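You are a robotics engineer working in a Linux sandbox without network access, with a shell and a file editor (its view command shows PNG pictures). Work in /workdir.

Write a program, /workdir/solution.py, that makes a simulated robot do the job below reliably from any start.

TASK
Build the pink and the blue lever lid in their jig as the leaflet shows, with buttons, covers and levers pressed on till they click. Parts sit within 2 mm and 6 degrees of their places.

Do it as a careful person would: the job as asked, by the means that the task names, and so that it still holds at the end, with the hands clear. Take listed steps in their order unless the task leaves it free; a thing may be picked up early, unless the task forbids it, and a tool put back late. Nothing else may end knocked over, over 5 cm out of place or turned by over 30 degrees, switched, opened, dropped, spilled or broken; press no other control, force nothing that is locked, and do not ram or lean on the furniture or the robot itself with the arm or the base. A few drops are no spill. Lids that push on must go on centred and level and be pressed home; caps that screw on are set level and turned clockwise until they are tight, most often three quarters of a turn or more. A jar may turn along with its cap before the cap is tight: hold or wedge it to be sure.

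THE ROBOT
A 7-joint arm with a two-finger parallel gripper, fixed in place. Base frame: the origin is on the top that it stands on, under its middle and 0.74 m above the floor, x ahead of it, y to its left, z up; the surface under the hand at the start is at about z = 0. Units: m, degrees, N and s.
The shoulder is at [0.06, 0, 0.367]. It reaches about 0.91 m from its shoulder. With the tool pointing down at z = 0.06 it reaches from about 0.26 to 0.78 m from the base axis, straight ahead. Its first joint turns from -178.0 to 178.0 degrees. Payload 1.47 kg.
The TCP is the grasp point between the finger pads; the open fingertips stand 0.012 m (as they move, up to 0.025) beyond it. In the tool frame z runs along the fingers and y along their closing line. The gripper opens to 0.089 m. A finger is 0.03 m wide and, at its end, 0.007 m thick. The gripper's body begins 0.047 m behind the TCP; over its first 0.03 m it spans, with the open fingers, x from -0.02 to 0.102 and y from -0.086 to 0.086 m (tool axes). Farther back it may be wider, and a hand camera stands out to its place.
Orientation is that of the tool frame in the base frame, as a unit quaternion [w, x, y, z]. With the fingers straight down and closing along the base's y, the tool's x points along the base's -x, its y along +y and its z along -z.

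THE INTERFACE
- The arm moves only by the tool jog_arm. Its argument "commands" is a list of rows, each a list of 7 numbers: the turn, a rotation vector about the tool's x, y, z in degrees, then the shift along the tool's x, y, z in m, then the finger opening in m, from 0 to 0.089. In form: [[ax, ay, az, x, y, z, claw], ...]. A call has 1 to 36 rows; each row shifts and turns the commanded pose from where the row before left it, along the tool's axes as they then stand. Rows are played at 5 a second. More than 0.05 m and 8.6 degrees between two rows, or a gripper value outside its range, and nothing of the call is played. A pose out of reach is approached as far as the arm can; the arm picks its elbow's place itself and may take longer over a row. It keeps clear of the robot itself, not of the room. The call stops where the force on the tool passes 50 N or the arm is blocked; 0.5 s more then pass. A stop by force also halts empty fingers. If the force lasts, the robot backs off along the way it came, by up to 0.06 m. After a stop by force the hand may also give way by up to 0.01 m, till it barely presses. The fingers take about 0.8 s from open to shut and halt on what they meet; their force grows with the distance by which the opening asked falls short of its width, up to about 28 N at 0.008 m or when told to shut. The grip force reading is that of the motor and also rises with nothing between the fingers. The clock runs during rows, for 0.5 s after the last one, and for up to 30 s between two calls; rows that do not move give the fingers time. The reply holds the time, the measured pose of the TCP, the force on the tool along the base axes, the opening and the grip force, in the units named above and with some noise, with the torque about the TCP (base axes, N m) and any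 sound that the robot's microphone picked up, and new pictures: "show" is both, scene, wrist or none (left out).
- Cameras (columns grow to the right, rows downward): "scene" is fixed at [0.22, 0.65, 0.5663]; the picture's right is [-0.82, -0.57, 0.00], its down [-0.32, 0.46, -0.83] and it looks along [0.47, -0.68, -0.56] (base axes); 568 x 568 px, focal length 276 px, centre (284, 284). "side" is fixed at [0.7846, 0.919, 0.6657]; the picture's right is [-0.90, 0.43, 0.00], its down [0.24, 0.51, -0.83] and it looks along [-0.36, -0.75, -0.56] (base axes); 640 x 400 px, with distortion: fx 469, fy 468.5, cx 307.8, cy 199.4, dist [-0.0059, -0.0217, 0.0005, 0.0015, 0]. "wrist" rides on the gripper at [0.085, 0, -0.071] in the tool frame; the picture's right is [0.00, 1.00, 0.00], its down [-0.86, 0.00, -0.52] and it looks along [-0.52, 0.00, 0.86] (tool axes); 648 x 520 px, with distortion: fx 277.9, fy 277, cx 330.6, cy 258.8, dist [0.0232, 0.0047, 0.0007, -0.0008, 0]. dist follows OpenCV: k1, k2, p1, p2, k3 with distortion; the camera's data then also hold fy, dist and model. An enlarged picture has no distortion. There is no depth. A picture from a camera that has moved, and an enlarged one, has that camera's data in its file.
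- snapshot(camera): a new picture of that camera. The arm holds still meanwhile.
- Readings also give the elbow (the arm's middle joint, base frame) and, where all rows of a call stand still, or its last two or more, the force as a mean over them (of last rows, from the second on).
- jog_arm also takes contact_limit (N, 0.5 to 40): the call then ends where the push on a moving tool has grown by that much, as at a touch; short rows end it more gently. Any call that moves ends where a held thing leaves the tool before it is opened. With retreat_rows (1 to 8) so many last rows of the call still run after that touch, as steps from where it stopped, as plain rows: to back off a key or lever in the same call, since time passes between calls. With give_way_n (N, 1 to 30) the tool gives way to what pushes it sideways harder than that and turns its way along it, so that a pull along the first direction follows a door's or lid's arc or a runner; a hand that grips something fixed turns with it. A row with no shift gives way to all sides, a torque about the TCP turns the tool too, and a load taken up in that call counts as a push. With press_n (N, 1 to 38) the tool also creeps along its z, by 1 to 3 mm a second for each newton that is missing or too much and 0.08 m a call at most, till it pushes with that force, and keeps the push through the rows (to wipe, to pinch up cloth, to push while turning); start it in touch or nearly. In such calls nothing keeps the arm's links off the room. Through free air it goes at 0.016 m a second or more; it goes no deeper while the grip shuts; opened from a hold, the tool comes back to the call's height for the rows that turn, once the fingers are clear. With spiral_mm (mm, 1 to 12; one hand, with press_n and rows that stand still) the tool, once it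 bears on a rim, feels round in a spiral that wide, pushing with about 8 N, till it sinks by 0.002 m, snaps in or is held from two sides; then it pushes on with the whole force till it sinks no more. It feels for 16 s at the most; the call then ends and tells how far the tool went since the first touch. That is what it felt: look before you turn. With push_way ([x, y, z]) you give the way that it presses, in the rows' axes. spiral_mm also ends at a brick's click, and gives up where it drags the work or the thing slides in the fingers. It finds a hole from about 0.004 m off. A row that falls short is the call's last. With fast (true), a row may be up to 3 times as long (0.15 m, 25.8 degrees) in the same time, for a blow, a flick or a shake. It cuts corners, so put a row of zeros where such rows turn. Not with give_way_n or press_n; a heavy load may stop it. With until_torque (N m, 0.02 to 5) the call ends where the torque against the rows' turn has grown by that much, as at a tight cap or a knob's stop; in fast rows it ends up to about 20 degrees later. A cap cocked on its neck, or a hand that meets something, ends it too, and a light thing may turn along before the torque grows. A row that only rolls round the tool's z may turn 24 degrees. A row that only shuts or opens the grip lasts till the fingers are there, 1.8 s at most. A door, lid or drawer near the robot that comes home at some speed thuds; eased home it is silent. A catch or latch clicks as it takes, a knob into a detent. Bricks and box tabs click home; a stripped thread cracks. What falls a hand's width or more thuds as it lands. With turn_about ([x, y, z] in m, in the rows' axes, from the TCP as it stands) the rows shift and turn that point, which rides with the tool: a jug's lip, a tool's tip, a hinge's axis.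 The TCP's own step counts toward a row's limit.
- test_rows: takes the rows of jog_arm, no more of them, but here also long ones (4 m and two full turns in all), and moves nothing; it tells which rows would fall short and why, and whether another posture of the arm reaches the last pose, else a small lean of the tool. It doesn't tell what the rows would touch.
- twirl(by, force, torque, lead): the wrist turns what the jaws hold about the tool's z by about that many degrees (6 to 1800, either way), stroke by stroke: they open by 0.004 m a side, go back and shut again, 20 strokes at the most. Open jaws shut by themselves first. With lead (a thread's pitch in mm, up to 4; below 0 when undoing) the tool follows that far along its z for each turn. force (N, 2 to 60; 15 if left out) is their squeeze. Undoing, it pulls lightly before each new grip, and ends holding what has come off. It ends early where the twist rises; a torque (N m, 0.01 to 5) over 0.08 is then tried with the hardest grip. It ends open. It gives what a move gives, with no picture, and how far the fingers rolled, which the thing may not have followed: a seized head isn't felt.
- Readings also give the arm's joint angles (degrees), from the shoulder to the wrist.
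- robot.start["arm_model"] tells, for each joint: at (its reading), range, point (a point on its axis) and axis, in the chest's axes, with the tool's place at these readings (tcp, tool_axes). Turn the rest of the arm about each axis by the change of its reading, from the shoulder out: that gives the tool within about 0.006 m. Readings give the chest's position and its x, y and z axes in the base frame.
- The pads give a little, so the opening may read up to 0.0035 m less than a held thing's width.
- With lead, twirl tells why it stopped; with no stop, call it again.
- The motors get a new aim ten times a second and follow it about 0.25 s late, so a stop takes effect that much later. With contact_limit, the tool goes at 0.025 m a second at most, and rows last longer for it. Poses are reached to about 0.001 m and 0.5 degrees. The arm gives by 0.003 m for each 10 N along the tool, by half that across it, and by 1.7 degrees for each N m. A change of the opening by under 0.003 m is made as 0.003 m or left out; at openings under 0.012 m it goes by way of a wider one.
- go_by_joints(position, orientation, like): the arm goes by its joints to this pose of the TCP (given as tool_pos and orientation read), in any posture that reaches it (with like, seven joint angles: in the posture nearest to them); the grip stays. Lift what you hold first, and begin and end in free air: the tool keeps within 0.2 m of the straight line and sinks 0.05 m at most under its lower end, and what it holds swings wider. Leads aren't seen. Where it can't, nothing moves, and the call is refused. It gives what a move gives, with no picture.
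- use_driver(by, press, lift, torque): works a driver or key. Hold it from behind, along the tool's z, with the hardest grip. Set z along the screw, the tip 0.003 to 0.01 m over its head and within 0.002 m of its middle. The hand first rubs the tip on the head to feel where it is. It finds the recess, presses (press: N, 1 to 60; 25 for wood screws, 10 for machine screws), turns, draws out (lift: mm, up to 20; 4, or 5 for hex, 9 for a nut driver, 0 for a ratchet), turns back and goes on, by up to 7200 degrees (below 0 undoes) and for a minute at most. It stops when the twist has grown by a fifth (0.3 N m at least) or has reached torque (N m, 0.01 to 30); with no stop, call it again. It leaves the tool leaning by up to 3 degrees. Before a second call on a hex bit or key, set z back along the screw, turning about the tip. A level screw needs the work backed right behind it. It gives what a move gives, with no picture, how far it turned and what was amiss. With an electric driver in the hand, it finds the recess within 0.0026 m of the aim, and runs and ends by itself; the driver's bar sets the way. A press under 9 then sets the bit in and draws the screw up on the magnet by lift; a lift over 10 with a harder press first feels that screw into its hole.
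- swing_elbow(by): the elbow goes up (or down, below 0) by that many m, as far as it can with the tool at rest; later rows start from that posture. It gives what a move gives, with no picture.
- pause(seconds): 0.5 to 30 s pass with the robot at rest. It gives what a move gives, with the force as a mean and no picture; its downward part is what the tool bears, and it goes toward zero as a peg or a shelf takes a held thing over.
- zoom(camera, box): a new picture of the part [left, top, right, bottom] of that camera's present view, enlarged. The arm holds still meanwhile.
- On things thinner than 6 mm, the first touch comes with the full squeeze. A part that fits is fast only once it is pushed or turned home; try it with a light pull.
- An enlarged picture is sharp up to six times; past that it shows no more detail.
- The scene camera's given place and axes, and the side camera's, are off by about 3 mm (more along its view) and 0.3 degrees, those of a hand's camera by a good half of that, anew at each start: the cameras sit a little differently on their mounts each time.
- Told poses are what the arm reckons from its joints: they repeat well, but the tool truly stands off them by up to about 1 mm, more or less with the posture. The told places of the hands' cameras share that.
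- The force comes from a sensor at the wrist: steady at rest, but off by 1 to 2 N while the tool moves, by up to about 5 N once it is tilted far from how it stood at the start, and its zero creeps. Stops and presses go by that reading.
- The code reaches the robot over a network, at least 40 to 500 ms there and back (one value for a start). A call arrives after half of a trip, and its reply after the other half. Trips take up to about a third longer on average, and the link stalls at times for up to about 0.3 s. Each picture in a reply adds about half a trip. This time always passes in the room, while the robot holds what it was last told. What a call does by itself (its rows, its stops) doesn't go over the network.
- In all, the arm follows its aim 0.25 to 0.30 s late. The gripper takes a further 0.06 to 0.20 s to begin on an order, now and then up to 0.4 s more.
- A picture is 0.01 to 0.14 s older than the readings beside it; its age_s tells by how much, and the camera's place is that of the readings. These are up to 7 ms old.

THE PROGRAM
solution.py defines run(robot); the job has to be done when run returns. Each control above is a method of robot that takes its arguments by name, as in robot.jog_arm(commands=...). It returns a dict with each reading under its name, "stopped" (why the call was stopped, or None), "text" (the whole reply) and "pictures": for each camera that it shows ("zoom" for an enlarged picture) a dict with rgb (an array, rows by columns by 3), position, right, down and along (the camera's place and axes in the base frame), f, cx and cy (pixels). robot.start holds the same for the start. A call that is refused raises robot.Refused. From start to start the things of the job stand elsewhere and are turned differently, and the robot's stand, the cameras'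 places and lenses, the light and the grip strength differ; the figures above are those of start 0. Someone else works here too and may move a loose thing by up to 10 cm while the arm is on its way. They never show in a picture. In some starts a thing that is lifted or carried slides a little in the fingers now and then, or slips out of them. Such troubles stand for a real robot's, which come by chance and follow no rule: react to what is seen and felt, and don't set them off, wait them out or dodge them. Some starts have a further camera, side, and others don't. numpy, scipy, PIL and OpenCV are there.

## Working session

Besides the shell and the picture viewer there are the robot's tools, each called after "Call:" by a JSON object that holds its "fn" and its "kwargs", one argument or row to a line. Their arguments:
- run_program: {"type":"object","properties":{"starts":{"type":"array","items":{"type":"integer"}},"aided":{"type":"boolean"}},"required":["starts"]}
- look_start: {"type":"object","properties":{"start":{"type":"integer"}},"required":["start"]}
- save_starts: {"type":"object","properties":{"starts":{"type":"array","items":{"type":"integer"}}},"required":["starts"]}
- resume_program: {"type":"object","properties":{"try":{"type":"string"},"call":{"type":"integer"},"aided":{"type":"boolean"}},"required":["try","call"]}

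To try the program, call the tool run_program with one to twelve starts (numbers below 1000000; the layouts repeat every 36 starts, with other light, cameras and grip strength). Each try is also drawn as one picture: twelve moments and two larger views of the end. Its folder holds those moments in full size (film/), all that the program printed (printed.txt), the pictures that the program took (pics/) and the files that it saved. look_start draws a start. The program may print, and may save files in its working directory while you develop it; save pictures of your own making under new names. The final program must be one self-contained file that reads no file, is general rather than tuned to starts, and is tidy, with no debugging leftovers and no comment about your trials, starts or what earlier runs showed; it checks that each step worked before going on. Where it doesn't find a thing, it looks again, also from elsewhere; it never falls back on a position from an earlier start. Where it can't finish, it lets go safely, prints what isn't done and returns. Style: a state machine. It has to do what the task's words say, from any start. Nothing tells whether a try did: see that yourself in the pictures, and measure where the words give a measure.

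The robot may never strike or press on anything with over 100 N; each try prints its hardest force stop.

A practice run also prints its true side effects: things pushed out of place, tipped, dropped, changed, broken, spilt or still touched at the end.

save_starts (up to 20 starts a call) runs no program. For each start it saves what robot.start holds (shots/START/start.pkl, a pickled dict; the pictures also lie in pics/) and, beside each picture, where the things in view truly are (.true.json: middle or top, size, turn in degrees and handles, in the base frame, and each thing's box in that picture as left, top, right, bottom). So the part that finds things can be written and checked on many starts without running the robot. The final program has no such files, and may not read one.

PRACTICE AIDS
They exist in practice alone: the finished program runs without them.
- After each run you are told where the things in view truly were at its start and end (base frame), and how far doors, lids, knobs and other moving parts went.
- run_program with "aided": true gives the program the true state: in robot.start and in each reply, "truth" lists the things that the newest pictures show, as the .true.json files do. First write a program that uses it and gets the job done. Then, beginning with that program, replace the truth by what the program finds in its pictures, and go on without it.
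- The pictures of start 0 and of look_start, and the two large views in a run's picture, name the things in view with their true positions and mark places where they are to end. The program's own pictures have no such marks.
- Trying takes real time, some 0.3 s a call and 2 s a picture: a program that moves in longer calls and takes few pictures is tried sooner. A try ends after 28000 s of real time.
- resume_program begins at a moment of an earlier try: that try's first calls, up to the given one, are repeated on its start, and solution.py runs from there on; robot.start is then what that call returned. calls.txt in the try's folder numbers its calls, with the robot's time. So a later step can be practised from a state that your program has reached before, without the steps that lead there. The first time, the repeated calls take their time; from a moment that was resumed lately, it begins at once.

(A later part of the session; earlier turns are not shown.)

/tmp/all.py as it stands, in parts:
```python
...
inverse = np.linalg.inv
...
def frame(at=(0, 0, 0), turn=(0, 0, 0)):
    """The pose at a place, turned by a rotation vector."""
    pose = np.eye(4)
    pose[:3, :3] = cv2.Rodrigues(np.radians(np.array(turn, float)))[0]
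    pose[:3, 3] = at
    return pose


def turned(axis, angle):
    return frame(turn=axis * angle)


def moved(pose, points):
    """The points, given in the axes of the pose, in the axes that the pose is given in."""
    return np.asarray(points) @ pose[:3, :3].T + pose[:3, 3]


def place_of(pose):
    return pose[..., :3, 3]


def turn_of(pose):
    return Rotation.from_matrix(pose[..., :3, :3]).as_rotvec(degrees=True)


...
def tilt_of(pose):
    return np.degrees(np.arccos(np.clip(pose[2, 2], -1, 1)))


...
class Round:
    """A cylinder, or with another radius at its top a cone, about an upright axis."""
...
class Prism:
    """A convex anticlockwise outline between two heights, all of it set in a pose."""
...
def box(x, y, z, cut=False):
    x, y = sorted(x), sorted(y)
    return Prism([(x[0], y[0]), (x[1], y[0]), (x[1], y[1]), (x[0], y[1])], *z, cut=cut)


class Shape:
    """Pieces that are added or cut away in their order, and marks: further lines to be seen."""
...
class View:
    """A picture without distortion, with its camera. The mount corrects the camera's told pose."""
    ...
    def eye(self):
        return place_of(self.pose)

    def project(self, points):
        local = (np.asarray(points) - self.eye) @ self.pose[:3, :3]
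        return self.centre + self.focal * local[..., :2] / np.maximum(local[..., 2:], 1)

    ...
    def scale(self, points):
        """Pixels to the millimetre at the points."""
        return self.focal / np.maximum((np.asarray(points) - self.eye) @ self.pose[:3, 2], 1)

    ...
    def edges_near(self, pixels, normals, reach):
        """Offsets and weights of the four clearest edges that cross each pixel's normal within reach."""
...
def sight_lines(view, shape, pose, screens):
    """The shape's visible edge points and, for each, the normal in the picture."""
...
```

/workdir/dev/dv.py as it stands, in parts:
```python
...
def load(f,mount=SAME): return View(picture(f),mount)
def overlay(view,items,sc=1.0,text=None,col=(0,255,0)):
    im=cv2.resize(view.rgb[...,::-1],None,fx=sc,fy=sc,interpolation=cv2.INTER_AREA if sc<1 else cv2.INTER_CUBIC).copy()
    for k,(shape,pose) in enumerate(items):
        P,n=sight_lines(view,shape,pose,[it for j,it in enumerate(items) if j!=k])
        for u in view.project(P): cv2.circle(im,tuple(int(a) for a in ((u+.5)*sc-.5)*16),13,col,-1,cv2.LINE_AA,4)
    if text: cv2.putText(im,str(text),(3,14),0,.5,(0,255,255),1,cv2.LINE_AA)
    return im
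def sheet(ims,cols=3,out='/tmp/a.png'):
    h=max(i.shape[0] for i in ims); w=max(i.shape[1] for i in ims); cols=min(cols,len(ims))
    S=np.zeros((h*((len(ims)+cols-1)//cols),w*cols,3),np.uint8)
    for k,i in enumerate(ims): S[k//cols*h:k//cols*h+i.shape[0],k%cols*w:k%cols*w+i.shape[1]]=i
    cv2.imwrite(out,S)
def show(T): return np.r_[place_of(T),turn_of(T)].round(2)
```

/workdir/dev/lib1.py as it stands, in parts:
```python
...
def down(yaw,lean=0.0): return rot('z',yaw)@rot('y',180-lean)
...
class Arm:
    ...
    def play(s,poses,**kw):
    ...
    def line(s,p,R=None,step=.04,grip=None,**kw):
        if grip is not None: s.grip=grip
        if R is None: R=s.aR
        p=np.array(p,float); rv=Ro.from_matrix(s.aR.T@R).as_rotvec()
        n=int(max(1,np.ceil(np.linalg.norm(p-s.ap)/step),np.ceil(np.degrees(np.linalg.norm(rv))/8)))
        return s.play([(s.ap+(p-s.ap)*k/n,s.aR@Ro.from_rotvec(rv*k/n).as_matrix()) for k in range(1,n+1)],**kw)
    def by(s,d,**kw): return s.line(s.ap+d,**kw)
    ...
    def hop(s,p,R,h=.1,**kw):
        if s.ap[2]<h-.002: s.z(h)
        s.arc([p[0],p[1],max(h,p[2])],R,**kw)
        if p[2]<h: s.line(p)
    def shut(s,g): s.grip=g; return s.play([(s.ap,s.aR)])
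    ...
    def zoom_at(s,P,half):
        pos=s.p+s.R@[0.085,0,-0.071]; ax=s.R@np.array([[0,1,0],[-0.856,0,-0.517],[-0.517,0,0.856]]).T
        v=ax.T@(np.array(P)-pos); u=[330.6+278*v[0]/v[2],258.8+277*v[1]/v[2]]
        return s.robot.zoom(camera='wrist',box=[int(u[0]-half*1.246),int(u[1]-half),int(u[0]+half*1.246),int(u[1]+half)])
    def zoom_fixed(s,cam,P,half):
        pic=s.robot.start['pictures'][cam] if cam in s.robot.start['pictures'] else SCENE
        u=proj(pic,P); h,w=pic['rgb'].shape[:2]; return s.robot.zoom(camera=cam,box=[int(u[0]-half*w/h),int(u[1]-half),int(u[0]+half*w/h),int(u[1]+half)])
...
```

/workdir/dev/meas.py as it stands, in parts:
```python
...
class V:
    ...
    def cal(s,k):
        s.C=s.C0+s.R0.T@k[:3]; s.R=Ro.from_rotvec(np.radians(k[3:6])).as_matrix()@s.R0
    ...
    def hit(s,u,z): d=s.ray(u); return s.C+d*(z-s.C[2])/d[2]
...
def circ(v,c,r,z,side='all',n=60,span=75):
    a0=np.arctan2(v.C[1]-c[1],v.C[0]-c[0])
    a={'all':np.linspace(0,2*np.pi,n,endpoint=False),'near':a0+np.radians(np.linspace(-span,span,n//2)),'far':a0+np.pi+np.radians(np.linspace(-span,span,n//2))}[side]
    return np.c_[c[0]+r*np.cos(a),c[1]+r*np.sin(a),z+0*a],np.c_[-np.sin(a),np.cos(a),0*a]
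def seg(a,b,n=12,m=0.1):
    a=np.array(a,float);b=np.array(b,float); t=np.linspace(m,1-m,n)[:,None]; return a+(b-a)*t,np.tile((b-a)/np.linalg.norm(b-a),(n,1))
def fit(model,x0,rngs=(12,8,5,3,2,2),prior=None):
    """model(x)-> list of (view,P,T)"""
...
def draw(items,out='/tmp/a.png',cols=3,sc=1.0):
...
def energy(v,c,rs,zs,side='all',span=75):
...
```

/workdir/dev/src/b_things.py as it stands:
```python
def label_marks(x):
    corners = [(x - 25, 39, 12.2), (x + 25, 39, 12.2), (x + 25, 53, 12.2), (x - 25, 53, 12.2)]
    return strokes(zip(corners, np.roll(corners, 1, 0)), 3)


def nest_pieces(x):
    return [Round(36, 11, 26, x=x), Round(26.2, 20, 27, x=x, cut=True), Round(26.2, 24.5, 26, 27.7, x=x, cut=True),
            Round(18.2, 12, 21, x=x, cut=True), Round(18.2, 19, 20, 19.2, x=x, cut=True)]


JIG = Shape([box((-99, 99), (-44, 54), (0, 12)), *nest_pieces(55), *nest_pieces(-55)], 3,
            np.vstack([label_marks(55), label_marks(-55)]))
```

View /tmp/a.png

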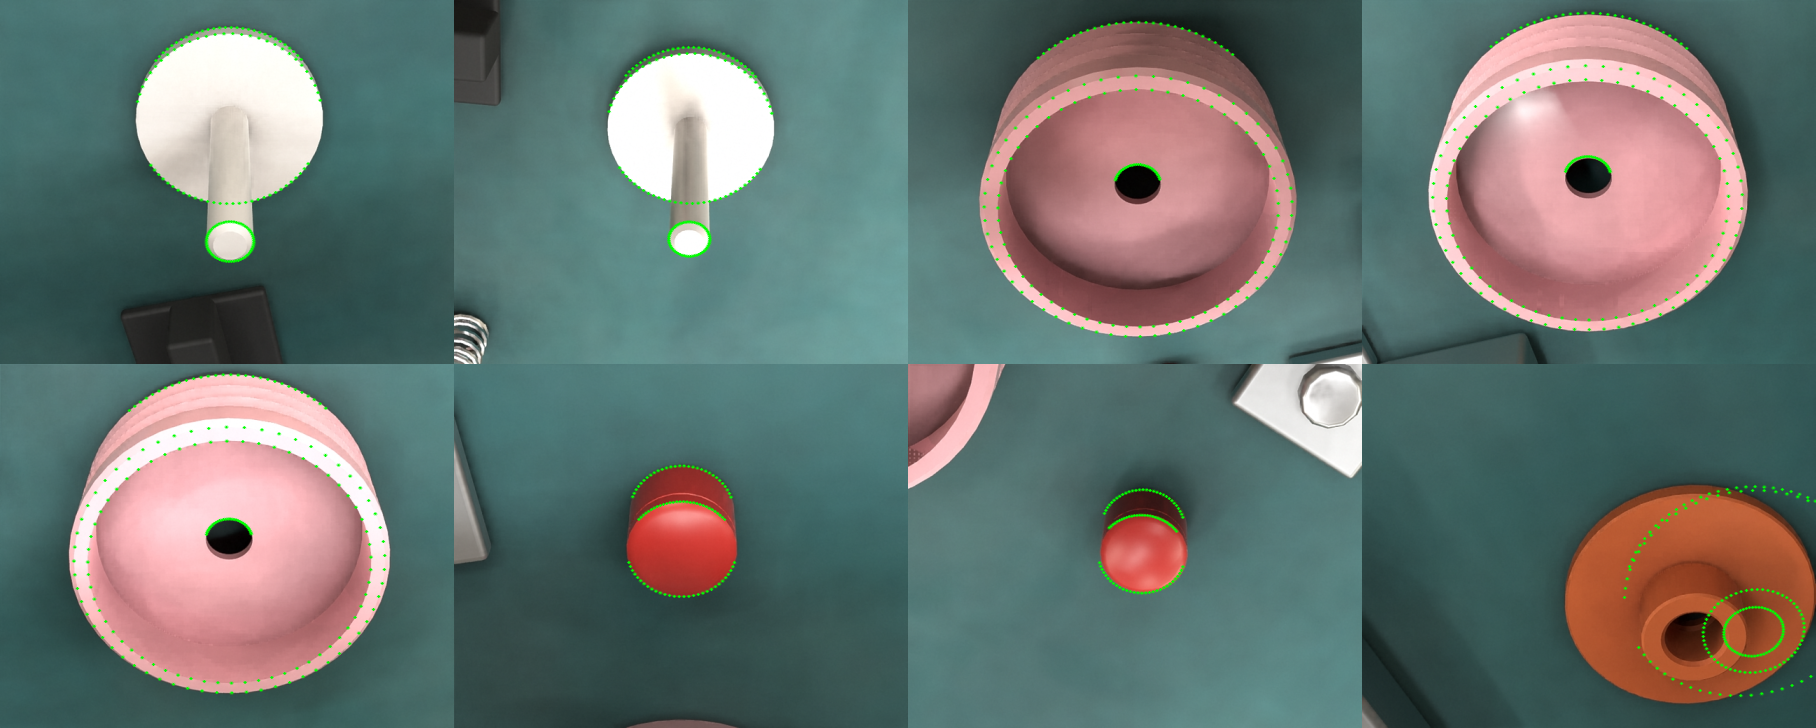

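```bash
cd /workdir && cat > /tmp/t.py <<'E'
import sys; sys.path.insert(0,'/workdir/dev')
from meas import *
K=np.array([-0.77,1.87,-4.23,0,-.14,.03])
def vw(r,ns):
    o=[]
    for n in ns: v=V(f'runs/{r}_start0/pics/{n:03d}_zoom.png'); v.cal(K); o.append(v)
    return o
allit=[]
def tf(x,c,pitch=0):
    R=Ro.from_euler('ZY',[x[2],pitch],degrees=True).as_matrix(); return c[0]@R.T+[x[0],x[1],0],c[1]@R.T
vs=vw('006',[44,49,54,59])
def m(x):
    r,z,w,e,zf,rh,pt,ps,zb=x[3:]
    L=[seg((-28,w,z),(e,w,z)),seg((-28,-w,z),(e,-w,z)),seg((e,-w,z),(e,w,z),8),seg((ps,w,z),(pt,0,z),6,.2),seg((ps,-w,z),(pt,0,z),6,.2)]
    o=[(v,*tf(x,c)) for v in vs for c in L]
    for v in vs: o+=[(v,*circ(v,x[:2],r,z,'far')),(v,*circ(v,x[:2],r,zb,'near',span=50)),(v,*circ(v,x[:2],rh,zf,'far',span=30))]
    return o
x=fit(m,[323,-31,142,30,27,7.5,16,18,8,34,29,0],rngs=(12,8,6,4,3,2,2)); print('cover r,z,w,e,zf,rh,pt,ps,zb',x); allit+=m(x)
vs=vw('006',[30])
def m(x): return [(v,*c) for v in vs for c in (circ(v,x[:2],x[2],x[3],'far'),circ(v,x[:2],x[2],x[3],'near'),circ(v,x[:2],x[2],0.25,'near',span=60),circ(v,x[:2],x[4],11.25),circ(v,x[:2],x[5],11.25))]
c=vs[0].hit([470,388],11); x=fit(m,[c[0],c[1],17,3,7,3.9],rngs=(10,6,4,3,2,2)); print('seal',x); allit+=m(x)
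draw(allit,cols=3,sc=.9)
im=cv2.imread('/tmp/a.png'); vs=vw('005',[41,46,51]); rs=np.arange(20,28,.1); zs=np.arange(26,-2,-.2)
E=sum(energy(v,[519.87,258.05],rs,zs,'near',80)+energy(v,[519.87,258.05],rs,zs,'far',80) for v in vs)
from scipy.ndimage import maximum_filter
for i,j in np.argwhere((E==maximum_filter(E,5))&(E>E.max()*.3)): print('peak r',rs[j].round(2),'z',zs[i].round(2),E[i,j].round(1))
im[-468:,-468:]=cv2.resize(cv2.imread('runs/006_start0/pics/093_zoom.png')[100:420,100:420],(468,468)); cv2.imwrite('/tmp/a.png',im)
E
python3 /tmp/t.py
```

```text
med res 0.462 n 498
cover r,z,w,e,zf,rh,pt,ps,zb [325.78 -31.51 141.75  29.75  26.73   7.83  15.01  17.61   8.94  33.83  28.72  -0.73]
med res 0.341 n 210
seal [374.37  84.93  17.12   3.33   6.95   3.94]
peak r 24.6 z 24.4 188.2
peak r 22.4 z 24.2 265.8
peak r 25.5 z 23.2 368.0
peak r 25.6 z 4.2 205.3
```

View /tmp/a.png

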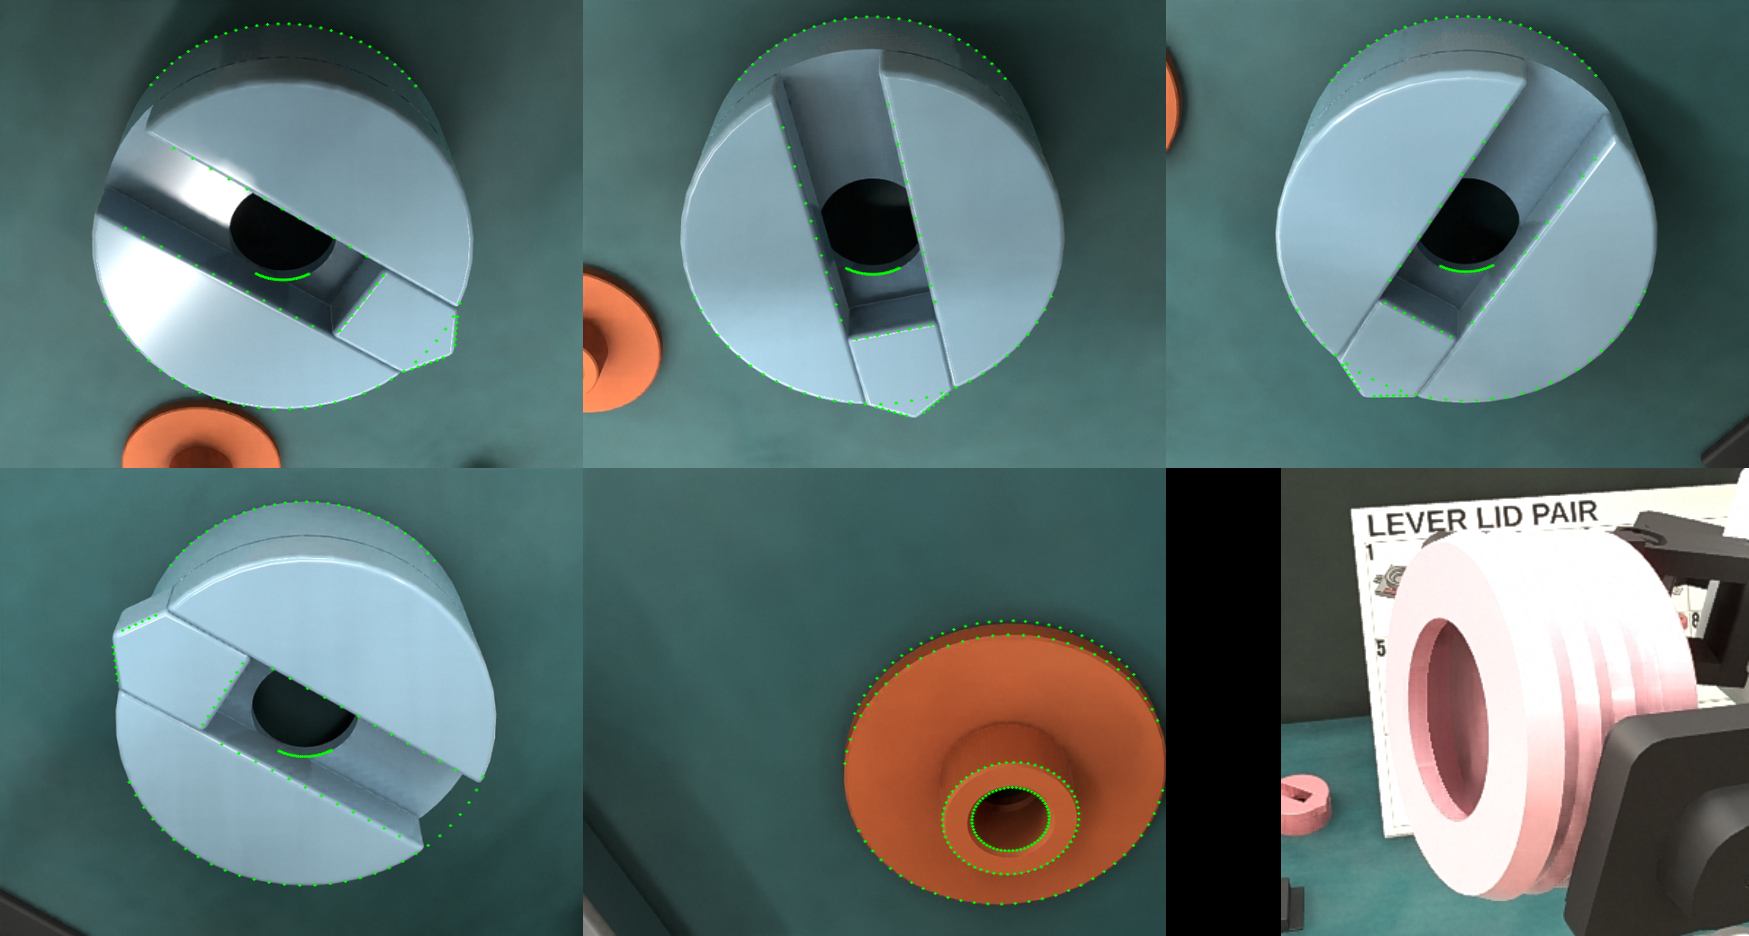

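```bash
cd /workdir && cat >> dev/src/b_things.py <<'E'

VALVE = Shape([Round(17.5, 0, 3.3), Round(3.5, 3.3, 45), Round(3.5, 45, 46, 2.5)])
SEAL = Shape([Round(17, 0, 3), Round(7, 3, 11), Round(3.9, 0, 11, cut=True)])
STOPPER = Shape([Round(21.5, 0, 4, 25.5), Round(25.5, 4, 23), Round(25.5, 23, 24, 24.5), Round(22.4, 13.3, 24, cut=True),
                 Round(3.9, 0, 13.3, cut=True), Round(12.5, 0, 9, cut=True)], 2)
BUTTON = Shape([Round(7, 0, 10), Round(7, 10, 11, 2), Round(3.8, 0, 8, cut=True)], 1)
COVER = Shape([Round(30, 0, 27), Prism([(14.6, -7.5), (28.8, -7.5), (34, 0), (28.8, 7.5), (14.6, 7.5)], 19, 27),
               box((-29, 14.6), (-7.5, 7.5), (19, 27), cut=True), box((-31, -28), (-7.5, 7.5), (19, 28), cut=True),
               Round(8, 0, 19, cut=True), Round(26, 0, 16, cut=True)], 2)
LEVER = Shape([box((-15, 33), (-6.8, 6.8), (0, 4)), box((29, 33), (-6.8, 6.8), (-5, 0)),
               Prism([(-15, -9), (-15, 9), (-29, 9), (-31.8, 7.8), (-33, 5), (-33, -5), (-31.8, -7.8), (-29, -9)], 0, 9)])
E
cat > /tmp/t.py <<'E'
import sys; sys.path.insert(0,'/workdir/dev')
from dv import *
M=frame((-0.77,1.87,-4.23),(0,.14,-.03))
vs=[load(f'runs/{r}_start0/pics/{n:03d}_zoom.png',M) for r,n in (('006',5),('006',10),('006',15),('006',20),('005',65),('005',75))]
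f=fit(LEVER,frame((555.5,380.5,2.6),(0,0,-49))@turned(Y,-4.6),vs,(2,2,1,2,2,3)); print(show(f.pose),tilt_of(f.pose),f.support)
sheet([overlay(v,[(LEVER,f.pose)]) for v in vs])
E
python3 /tmp/t.py
```

```text
[555.76 379.89   2.18  -2.08  -4.86 -48.81] 5.129048039065636 0.4810170058073589
```

View /tmp/a.png

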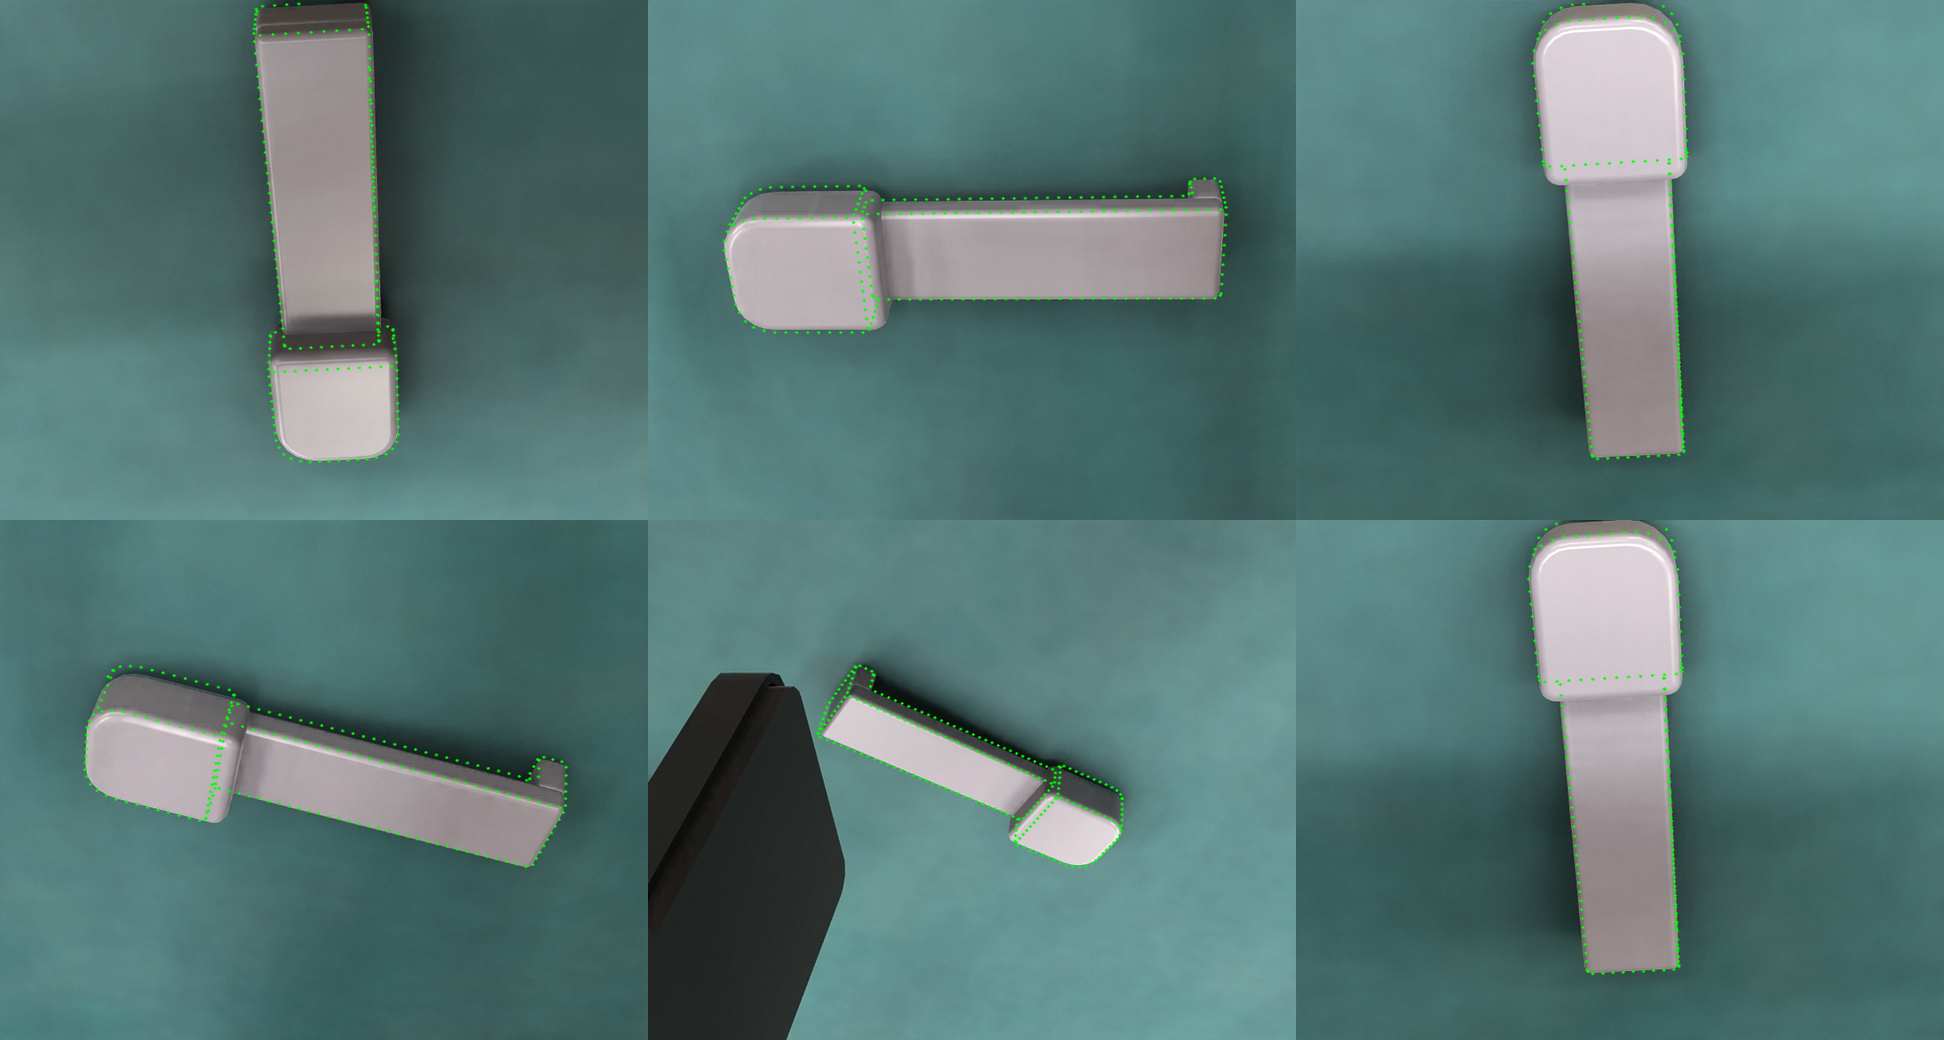

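```bash
cd /workdir && cat > dev/tune.py <<'E'
from dv import *
def score(shape,pose,views,screens=(),blur=.25):
    s=n=0
    for v in views:
        P,N=sight_lines(v,shape,pose,screens); sc=v.scale(P); o,w=v.edges_near(v.project(P),N,4*blur*np.median(sc))
        s+=(w*np.exp(-.5*(o/sc[:,None]/blur)**2)).max(1).sum(); n+=len(P)
    return s/n
def tune(build,d,sets,spread,rounds=3,steps=(.6,.3,.15)):
    d=dict(d); sets=[list(s) for s in sets]
    for st in steps:
        for s in sets: s[0]=fit(build(**d),s[0],s[1],spread).pose
        for k in d:
            c=[d[k]+st*i for i in (-2,-1,0,1,2)]
            d[k]=round(c[np.argmax([sum(score(build(**{**d,k:x}),p,v,blur=max(.2,st*.7)) for p,v in sets)-1e-4*abs(x-d[k]) for x in c])],2)
        print({k:float(v) for k,v in d.items()},[round(score(build(**d),p,v),3) for p,v in sets])
    return d,sets
E
cat > /tmp/t.py <<'E'
import sys; sys.path.insert(0,'/workdir/dev')
from tune import *
M=frame((-0.77,1.87,-4.23),(0,.14,-.03))
L=lambda r,ns:[load(f'runs/{r}_start0/pics/{n:03d}_zoom.png',M) for n in ns]
def lever(a,b,c,w,zb,zt,W,p0,p1,h,hw,hz,r):
    return Shape([box((b,a),(-w,w),(zb,zt)),box((h,a),(-hw,hw),(hz,zb)),Prism([(b,-W),(b,W),(c+r,W),(c+.3*r,W-.3*r),(c,W-r),(c,r-W),(c+.3*r,.3*r-W),(c+r,-W)],p0,p1)],1)
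d,s=tune(lever,dict(a=32.8,b=-13.3,c=-32.6,w=6.7,zb=.2,zt=3.8,W=8.6,p0=.5,p1=8.7,h=29,hw=6.6,hz=-4.8,r=5),[(frame((555.76,379.89,2.6),(-2.08,-4.86,-48.81)),L('006',[5,10,15,20])+L('005',[65,75]))],(1,1,.1,.1,.1,1),steps=(.4,.2,.2,.1)); print(show(s[0][0]))
ims=[overlay(v,[(lever(**d),s[0][0])]) for v in s[0][1][1:4]]
def cover(r,R,z,w,e,zf,rh,pt,ps):
    return Shape([Round(R,0,zf),Round(r,zf,z),Prism([(e,-w),(ps,-w),(pt,0),(ps,w),(e,w)],zf,z),box((-29,e),(-w,w),(zf,z),cut=True),box((-31,-28),(-w,w),(zf,28),cut=True),Round(rh,0,zf,cut=True),Round(26,0,16,cut=True)],1.5)
d,s=tune(cover,dict(r=29.8,R=30,z=26.8,w=7.6,e=14.8,zf=19,rh=8,pt=33.9,ps=28.8),[(frame((325.78,-31.5,0),(0,0,141.75)),L('006',[44,49,54,59]))],(1,1,.1,0,0,1),steps=(.4,.2,.1)); print(show(s[0][0]))
ims+=[overlay(v,[(cover(**d),s[0][0])]) for v in s[0][1][1:]]
sheet(ims)
E
time python3 /tmp/t.py
```

```text
{'a': 32.8, 'b': -12.5, 'c': -32.6, 'w': 6.7, 'zb': 0.2, 'zt': 3.8, 'W': 9.0, 'p0': 0.9, 'p1': 8.7, 'h': 29.4, 'hw': 7.0, 'hz': -4.8, 'r': 4.6} [np.float64(0.589)]
{'a': 33.0, 'b': -12.5, 'c': -32.6, 'w': 6.9, 'zb': 0.4, 'zt': 3.6, 'W': 9.0, 'p0': 0.9, 'p1': 8.5, 'h': 29.2, 'hw': 6.8, 'hz': -5.0, 'r': 4.4} [np.float64(0.65)]
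{'a': 33.0, 'b': -12.5, 'c': -32.8, 'w': 6.9, 'zb': 0.4, 'zt': 3.6, 'W': 8.8, 'p0': 0.7, 'p1': 8.5, 'h': 29.2, 'hw': 6.8, 'hz': -5.0, 'r': 4.4} [np.float64(0.679)]
{'a': 33.0, 'b': -12.5, 'c': -32.8, 'w': 7.0, 'zb': 0.5, 'zt': 3.5, 'W': 8.9, 'p0': 0.8, 'p1': 8.5, 'h': 29.2, 'hw': 6.9, 'hz': -4.9, 'r': 4.4} [np.float64(0.691)]
[555.56 380.02   2.53  -2.09  -4.86 -48.9 ]
{'r': 29.8, 'R': 30.0, 'z': 26.8, 'w': 7.6, 'e': 14.4, 'zf': 18.2, 'rh': 8.8, 'pt': 33.9, 'ps': 28.8} [np.float64(0.621)]
{'r': 30.0, 'R': 30.0, 'z': 26.6, 'w': 7.6, 'e': 14.4, 'zf': 17.8, 'rh': 9.0, 'pt': 33.9, 'ps': 29.0} [np.float64(0.656)]
{'r': 30.0, 'R': 30.0, 'z': 26.6, 'w': 7.6, 'e': 14.4, 'zf': 17.7, 'rh': 8.9, 'pt': 33.8, 'ps': 29.1} [np.float64(0.659)]
[325.78 -31.52  -0.1    0.     0.   141.46]
real	0m23.732s
user	0m25.068s
sys	0m0.206s
```

View /tmp/a.png

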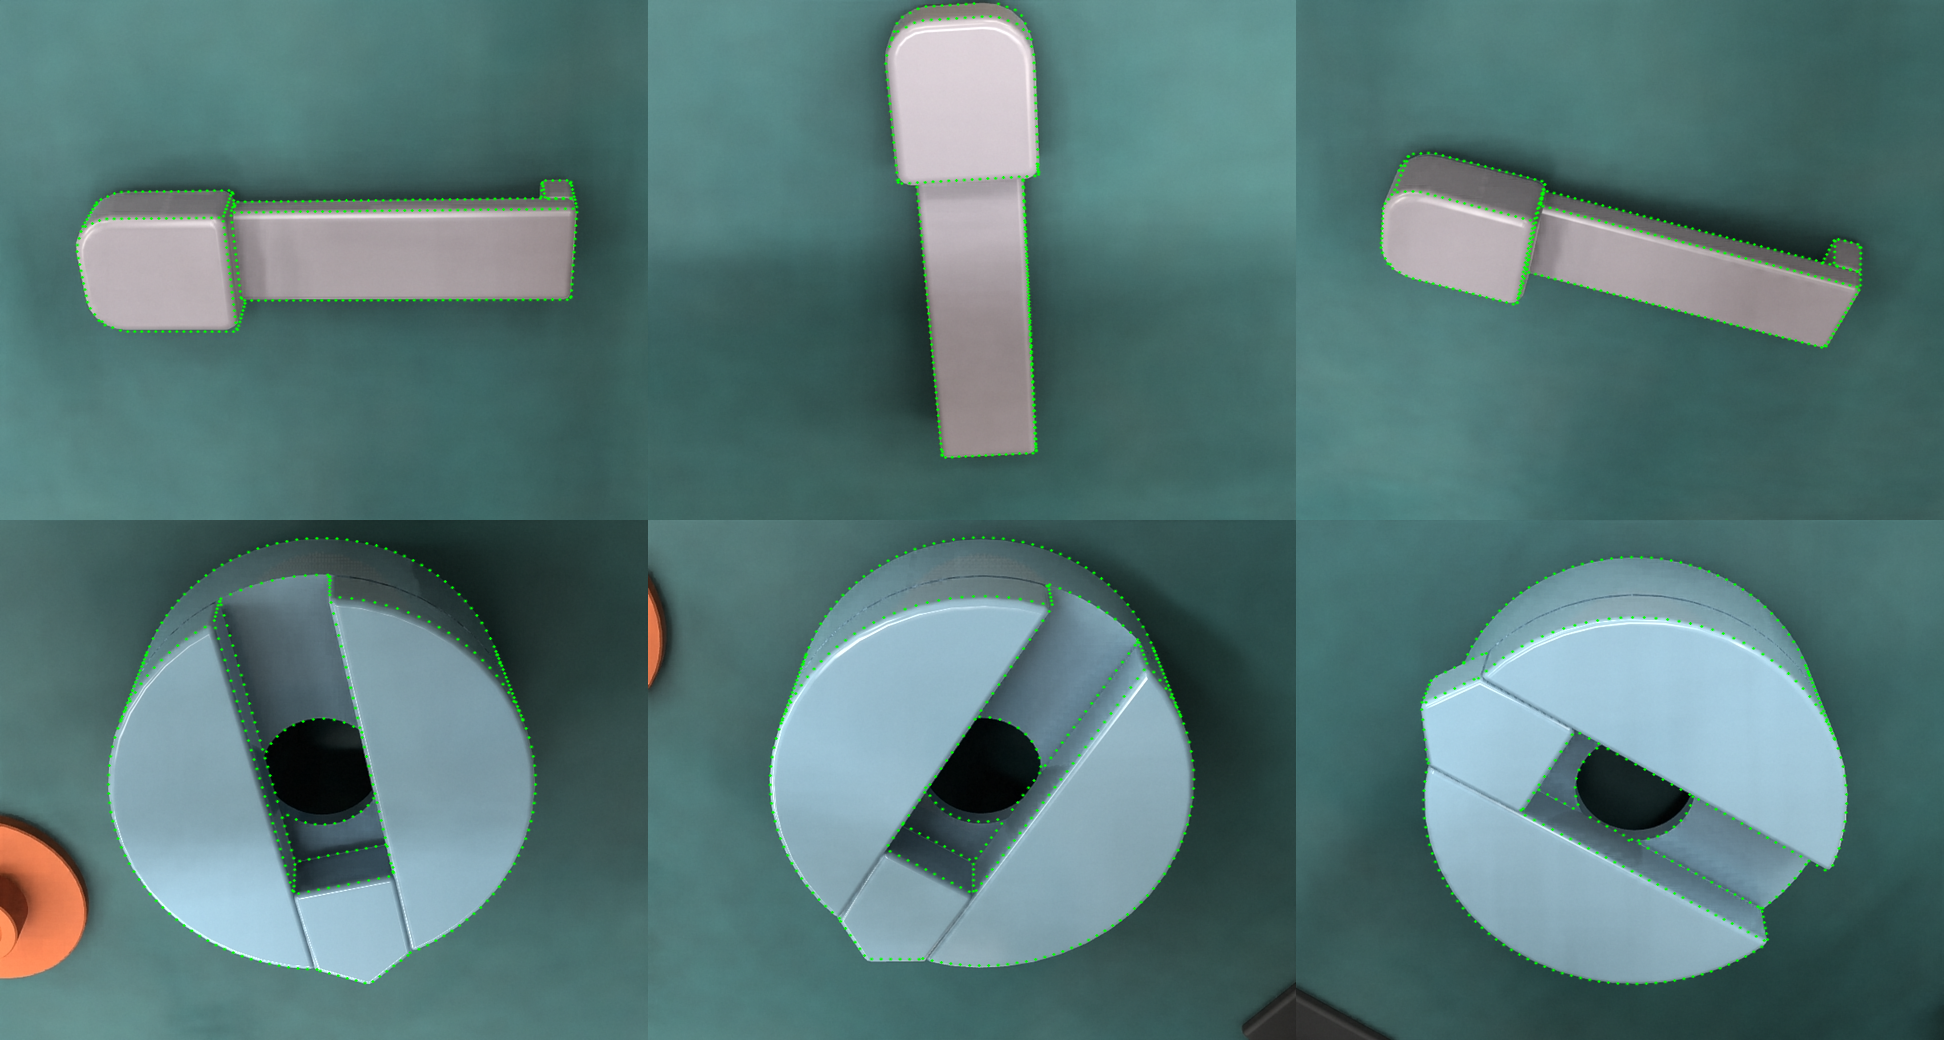

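```bash
cd /workdir && python3 - <<'E'
s=open('dev/src/b_things.py').read()
i=s.index('COVER =')
s=s[:i]+'''COVER = Shape([Round(30, 0, 26.8), Prism([(14.4, -7.6), (29, -7.6), (33.9, 0), (29, 7.6), (14.4, 7.6)], 18, 26.8),
               Round(30, 0, 18), box((-29, 14.4), (-7.6, 7.6), (18, 26.8), cut=True),
               box((-31, -28), (-7.6, 7.6), (18, 28), cut=True), Round(9, 15, 18, cut=True),
               Round(26, 0, 15, cut=True)], 2)
LEVER = Shape([box((-12.5, 33), (-7, 7), (0.4, 3.6)), box((29.2, 33), (-7, 7), (-5, 0.4)),
               Prism([(-12.5, -8.9), (-12.5, 8.9), (-28.4, 8.9), (-31.5, 7.6), (-32.8, 4.5), (-32.8, -4.5),
                      (-31.5, -7.6), (-28.4, -8.9)], 0.7, 8.5)])


def fingertip(gap):
    """How far the fingertips stand beyond the TCP at this opening."""
    return 12 + 55 * (np.sqrt(1 - (0.6448 - (89 - gap) / 110) ** 2) - 0.7644)


def finger_pieces(gap):
    half, tip = gap / 2, fingertip(gap)
    return [box((-x, x), (side * (half + inner), side * (half + outer)), (tip - back, tip - front))
            for side in (1, -1)
            for x, inner, outer, front, back in ((15, 0, 7, 0, 42), (9, 7, 12.5, 14, 42), (15, 3, 17, 42, 66))]
'''
open('dev/src/b_things.py','w').write(s)
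E
cat >> dev/dv.py <<'E'
CAM=np.eye(4); CAM[:3,:3]=Rotation.from_matrix(np.array([[0,1,0],[-0.8563,0,-0.5165],[-0.5165,0,0.8563]]).T).as_matrix(); CAM[:3,3]=(85,0,-71)
def hand_of(v): return v.told@inverse(CAM)
E
cat > /tmp/t.py <<'E'
import sys; sys.path.insert(0,'/workdir/dev')
from dv import *
M=frame((-0.77,1.87,-4.23),(0,.14,-.03))
L=lambda r,n:load(f'runs/{r}_start0/pics/{n:03d}_zoom.png',M)
v=L('011',177); fc=fit(COVER,frame((333.4,170,38.5),(0,0,-45)),[v],(1.5,1.5,.3,.5,.5,3),[(Shape(finger_pieces(0)),hand_of(v))]); print(show(fc.pose),fc.support)
ims=[overlay(v,[(COVER,fc.pose),(Shape(finger_pieces(0)),hand_of(v))])]
v=L('011',197); H=hand_of(v); print(show(H)); F=Shape(finger_pieces(18))
f=fit(LEVER,H@frame((-30,0,24),(0,180,0))@turned(Y,-4.6),[v],(3,.3,1.5,.5,2,.5),[(F,H)],axes=H); print(show(f.pose),show(inverse(fc.pose)@f.pose),show(turned(Y,180)@inverse(H)@f.pose),f.support)
ims+=[overlay(v,[(LEVER,f.pose),(F,H)])]
v=L('012',206); ims+=[overlay(v,[(Shape(finger_pieces(34.7)),hand_of(v))])]
for n,g in ((198,18),):
    ims+=[overlay(load(f'runs/011_start0/pics/{n}_zoom.png'),[(F,H)])]
ims+=[overlay(load('runs/012_start0/pics/207_zoom.png'),[(Shape(finger_pieces(34.7)),hand_of(v))])]
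v=load('runs/003_start0/pics/002_wrist.png',M); ims+=[overlay(v,[(Shape(finger_pieces(88.8),3),hand_of(v))])]
sheet(ims)
E
time python3 /tmp/t.py
```

```text
[333.64 170.78  38.34   0.03  -0.07 -46.94] 0.6302572474396849
[301.33 204.51 104.86  68.53 166.29  -0.18]
[324.21 181.73  80.56  -1.59  -4.1  -44.54] [-14.4    0.63  42.23   0.12  -4.24   2.39] [ 32.21  -0.02 -24.4    0.14  -4.11   0.24] 0.5926724742289631
real	0m1.232s
user	0m1.352s
sys	0m0.138s
```

View /tmp/a.png

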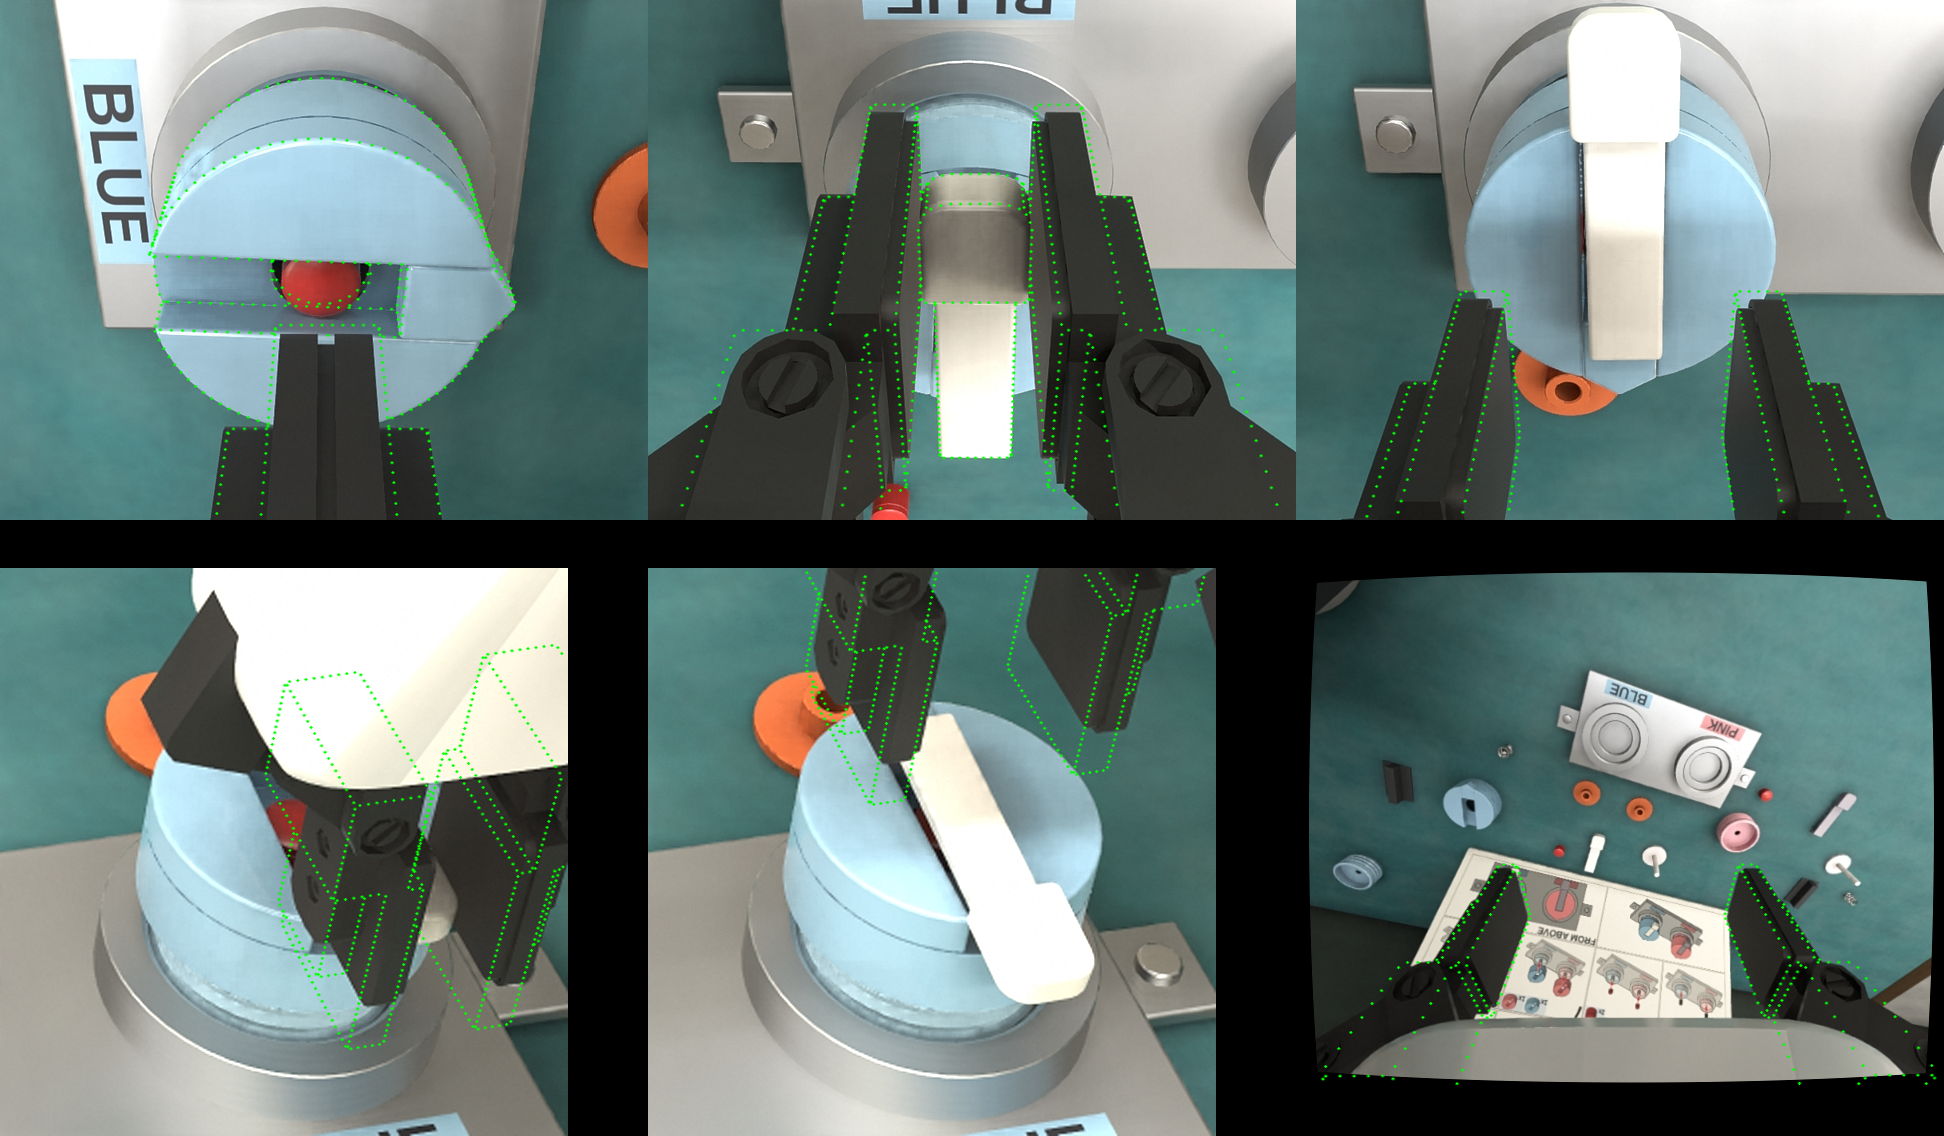

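```bash
cd /workdir && cat > /tmp/m.py <<'E'
def run(robot):
    a=Arm(robot); a.grip=0; N=np.array([.3333,.17,0])
    M=frame((-0.77,1.87,-4.23),(0,.14,-.03))
    def H():
        T=np.eye(4); T[:3,:3]=a.R; T[:3,3]=a.p*1000; return T
    def go(T,**kw): return a.line(T[:3,3]/1000,T[:3,:3],**kw)
    def press(n,rows=6,**kw):
        print('PRESS',n); r=a.play([(a.ap,a.aR)]*rows,press_n=n,**kw); return r
    show=lambda T:np.r_[place_of(T),turn_of(T)].round(2)
    C=frame((333.64,170.78,38.34),(0,0,-46.94))
    def look(L,spread,gap):
        v=View(a.zoom_at(a.p+a.R@[-.02,0,.03],90)['pictures']['zoom'],M); h=H()
        f=fit(LEVER,L,[v],spread,[(Shape(finger_pieces(gap)),h)],axes=h); print('lever',show(inverse(C)@f.pose),f.support,show(inverse(h)@v.told)); return f.pose
    L=look(frame((324.21,181.73,80.56),(-1.59,-4.1,-44.54)),(3,.3,1.5,.5,2,.5),18); G=inverse(L)@H()
    go(C@frame((-20.2,0,35))@G); go(C@frame((-20.2,0,34))@G); L=look(H()@inverse(G),(1,.3,1,.5,1,.5),18)
    go(C@frame((-20.2,0,22))@G,step=.003,contact_limit=3); print('at',show(inverse(C)@H()@inverse(G)))
    a.by(a.aR@[-.0012,0,0]); L=look(H()@inverse(G),(1,.3,1,.5,1,.5),18)
    a.shut(.035); a.z(.12); a.line(N+[0,0,.12]); look(L,(2,1,2,2,5,2),35); a.zoom_fixed('scene',N+[0,0,.06],24)
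    P=moved(C,[9,0,0])/1000
    a.hop([P[0],P[1],.1],down(225),h=.12,grip=0); print('DOWN');a.z(.08,step=.003,contact_limit=3)
    for n in (5,10,15,20,25,30,38):
        if 'heard' in press(n): break
    press(5)
    a.z(.12); look(L,(2,1,2,2,5,2),0); a.zoom_fixed('scene',N+[0,0,.05],24)
E
cat dev/src/*.py dev/lib1.py /tmp/m.py > solution.py
```

```text
(no output)
```

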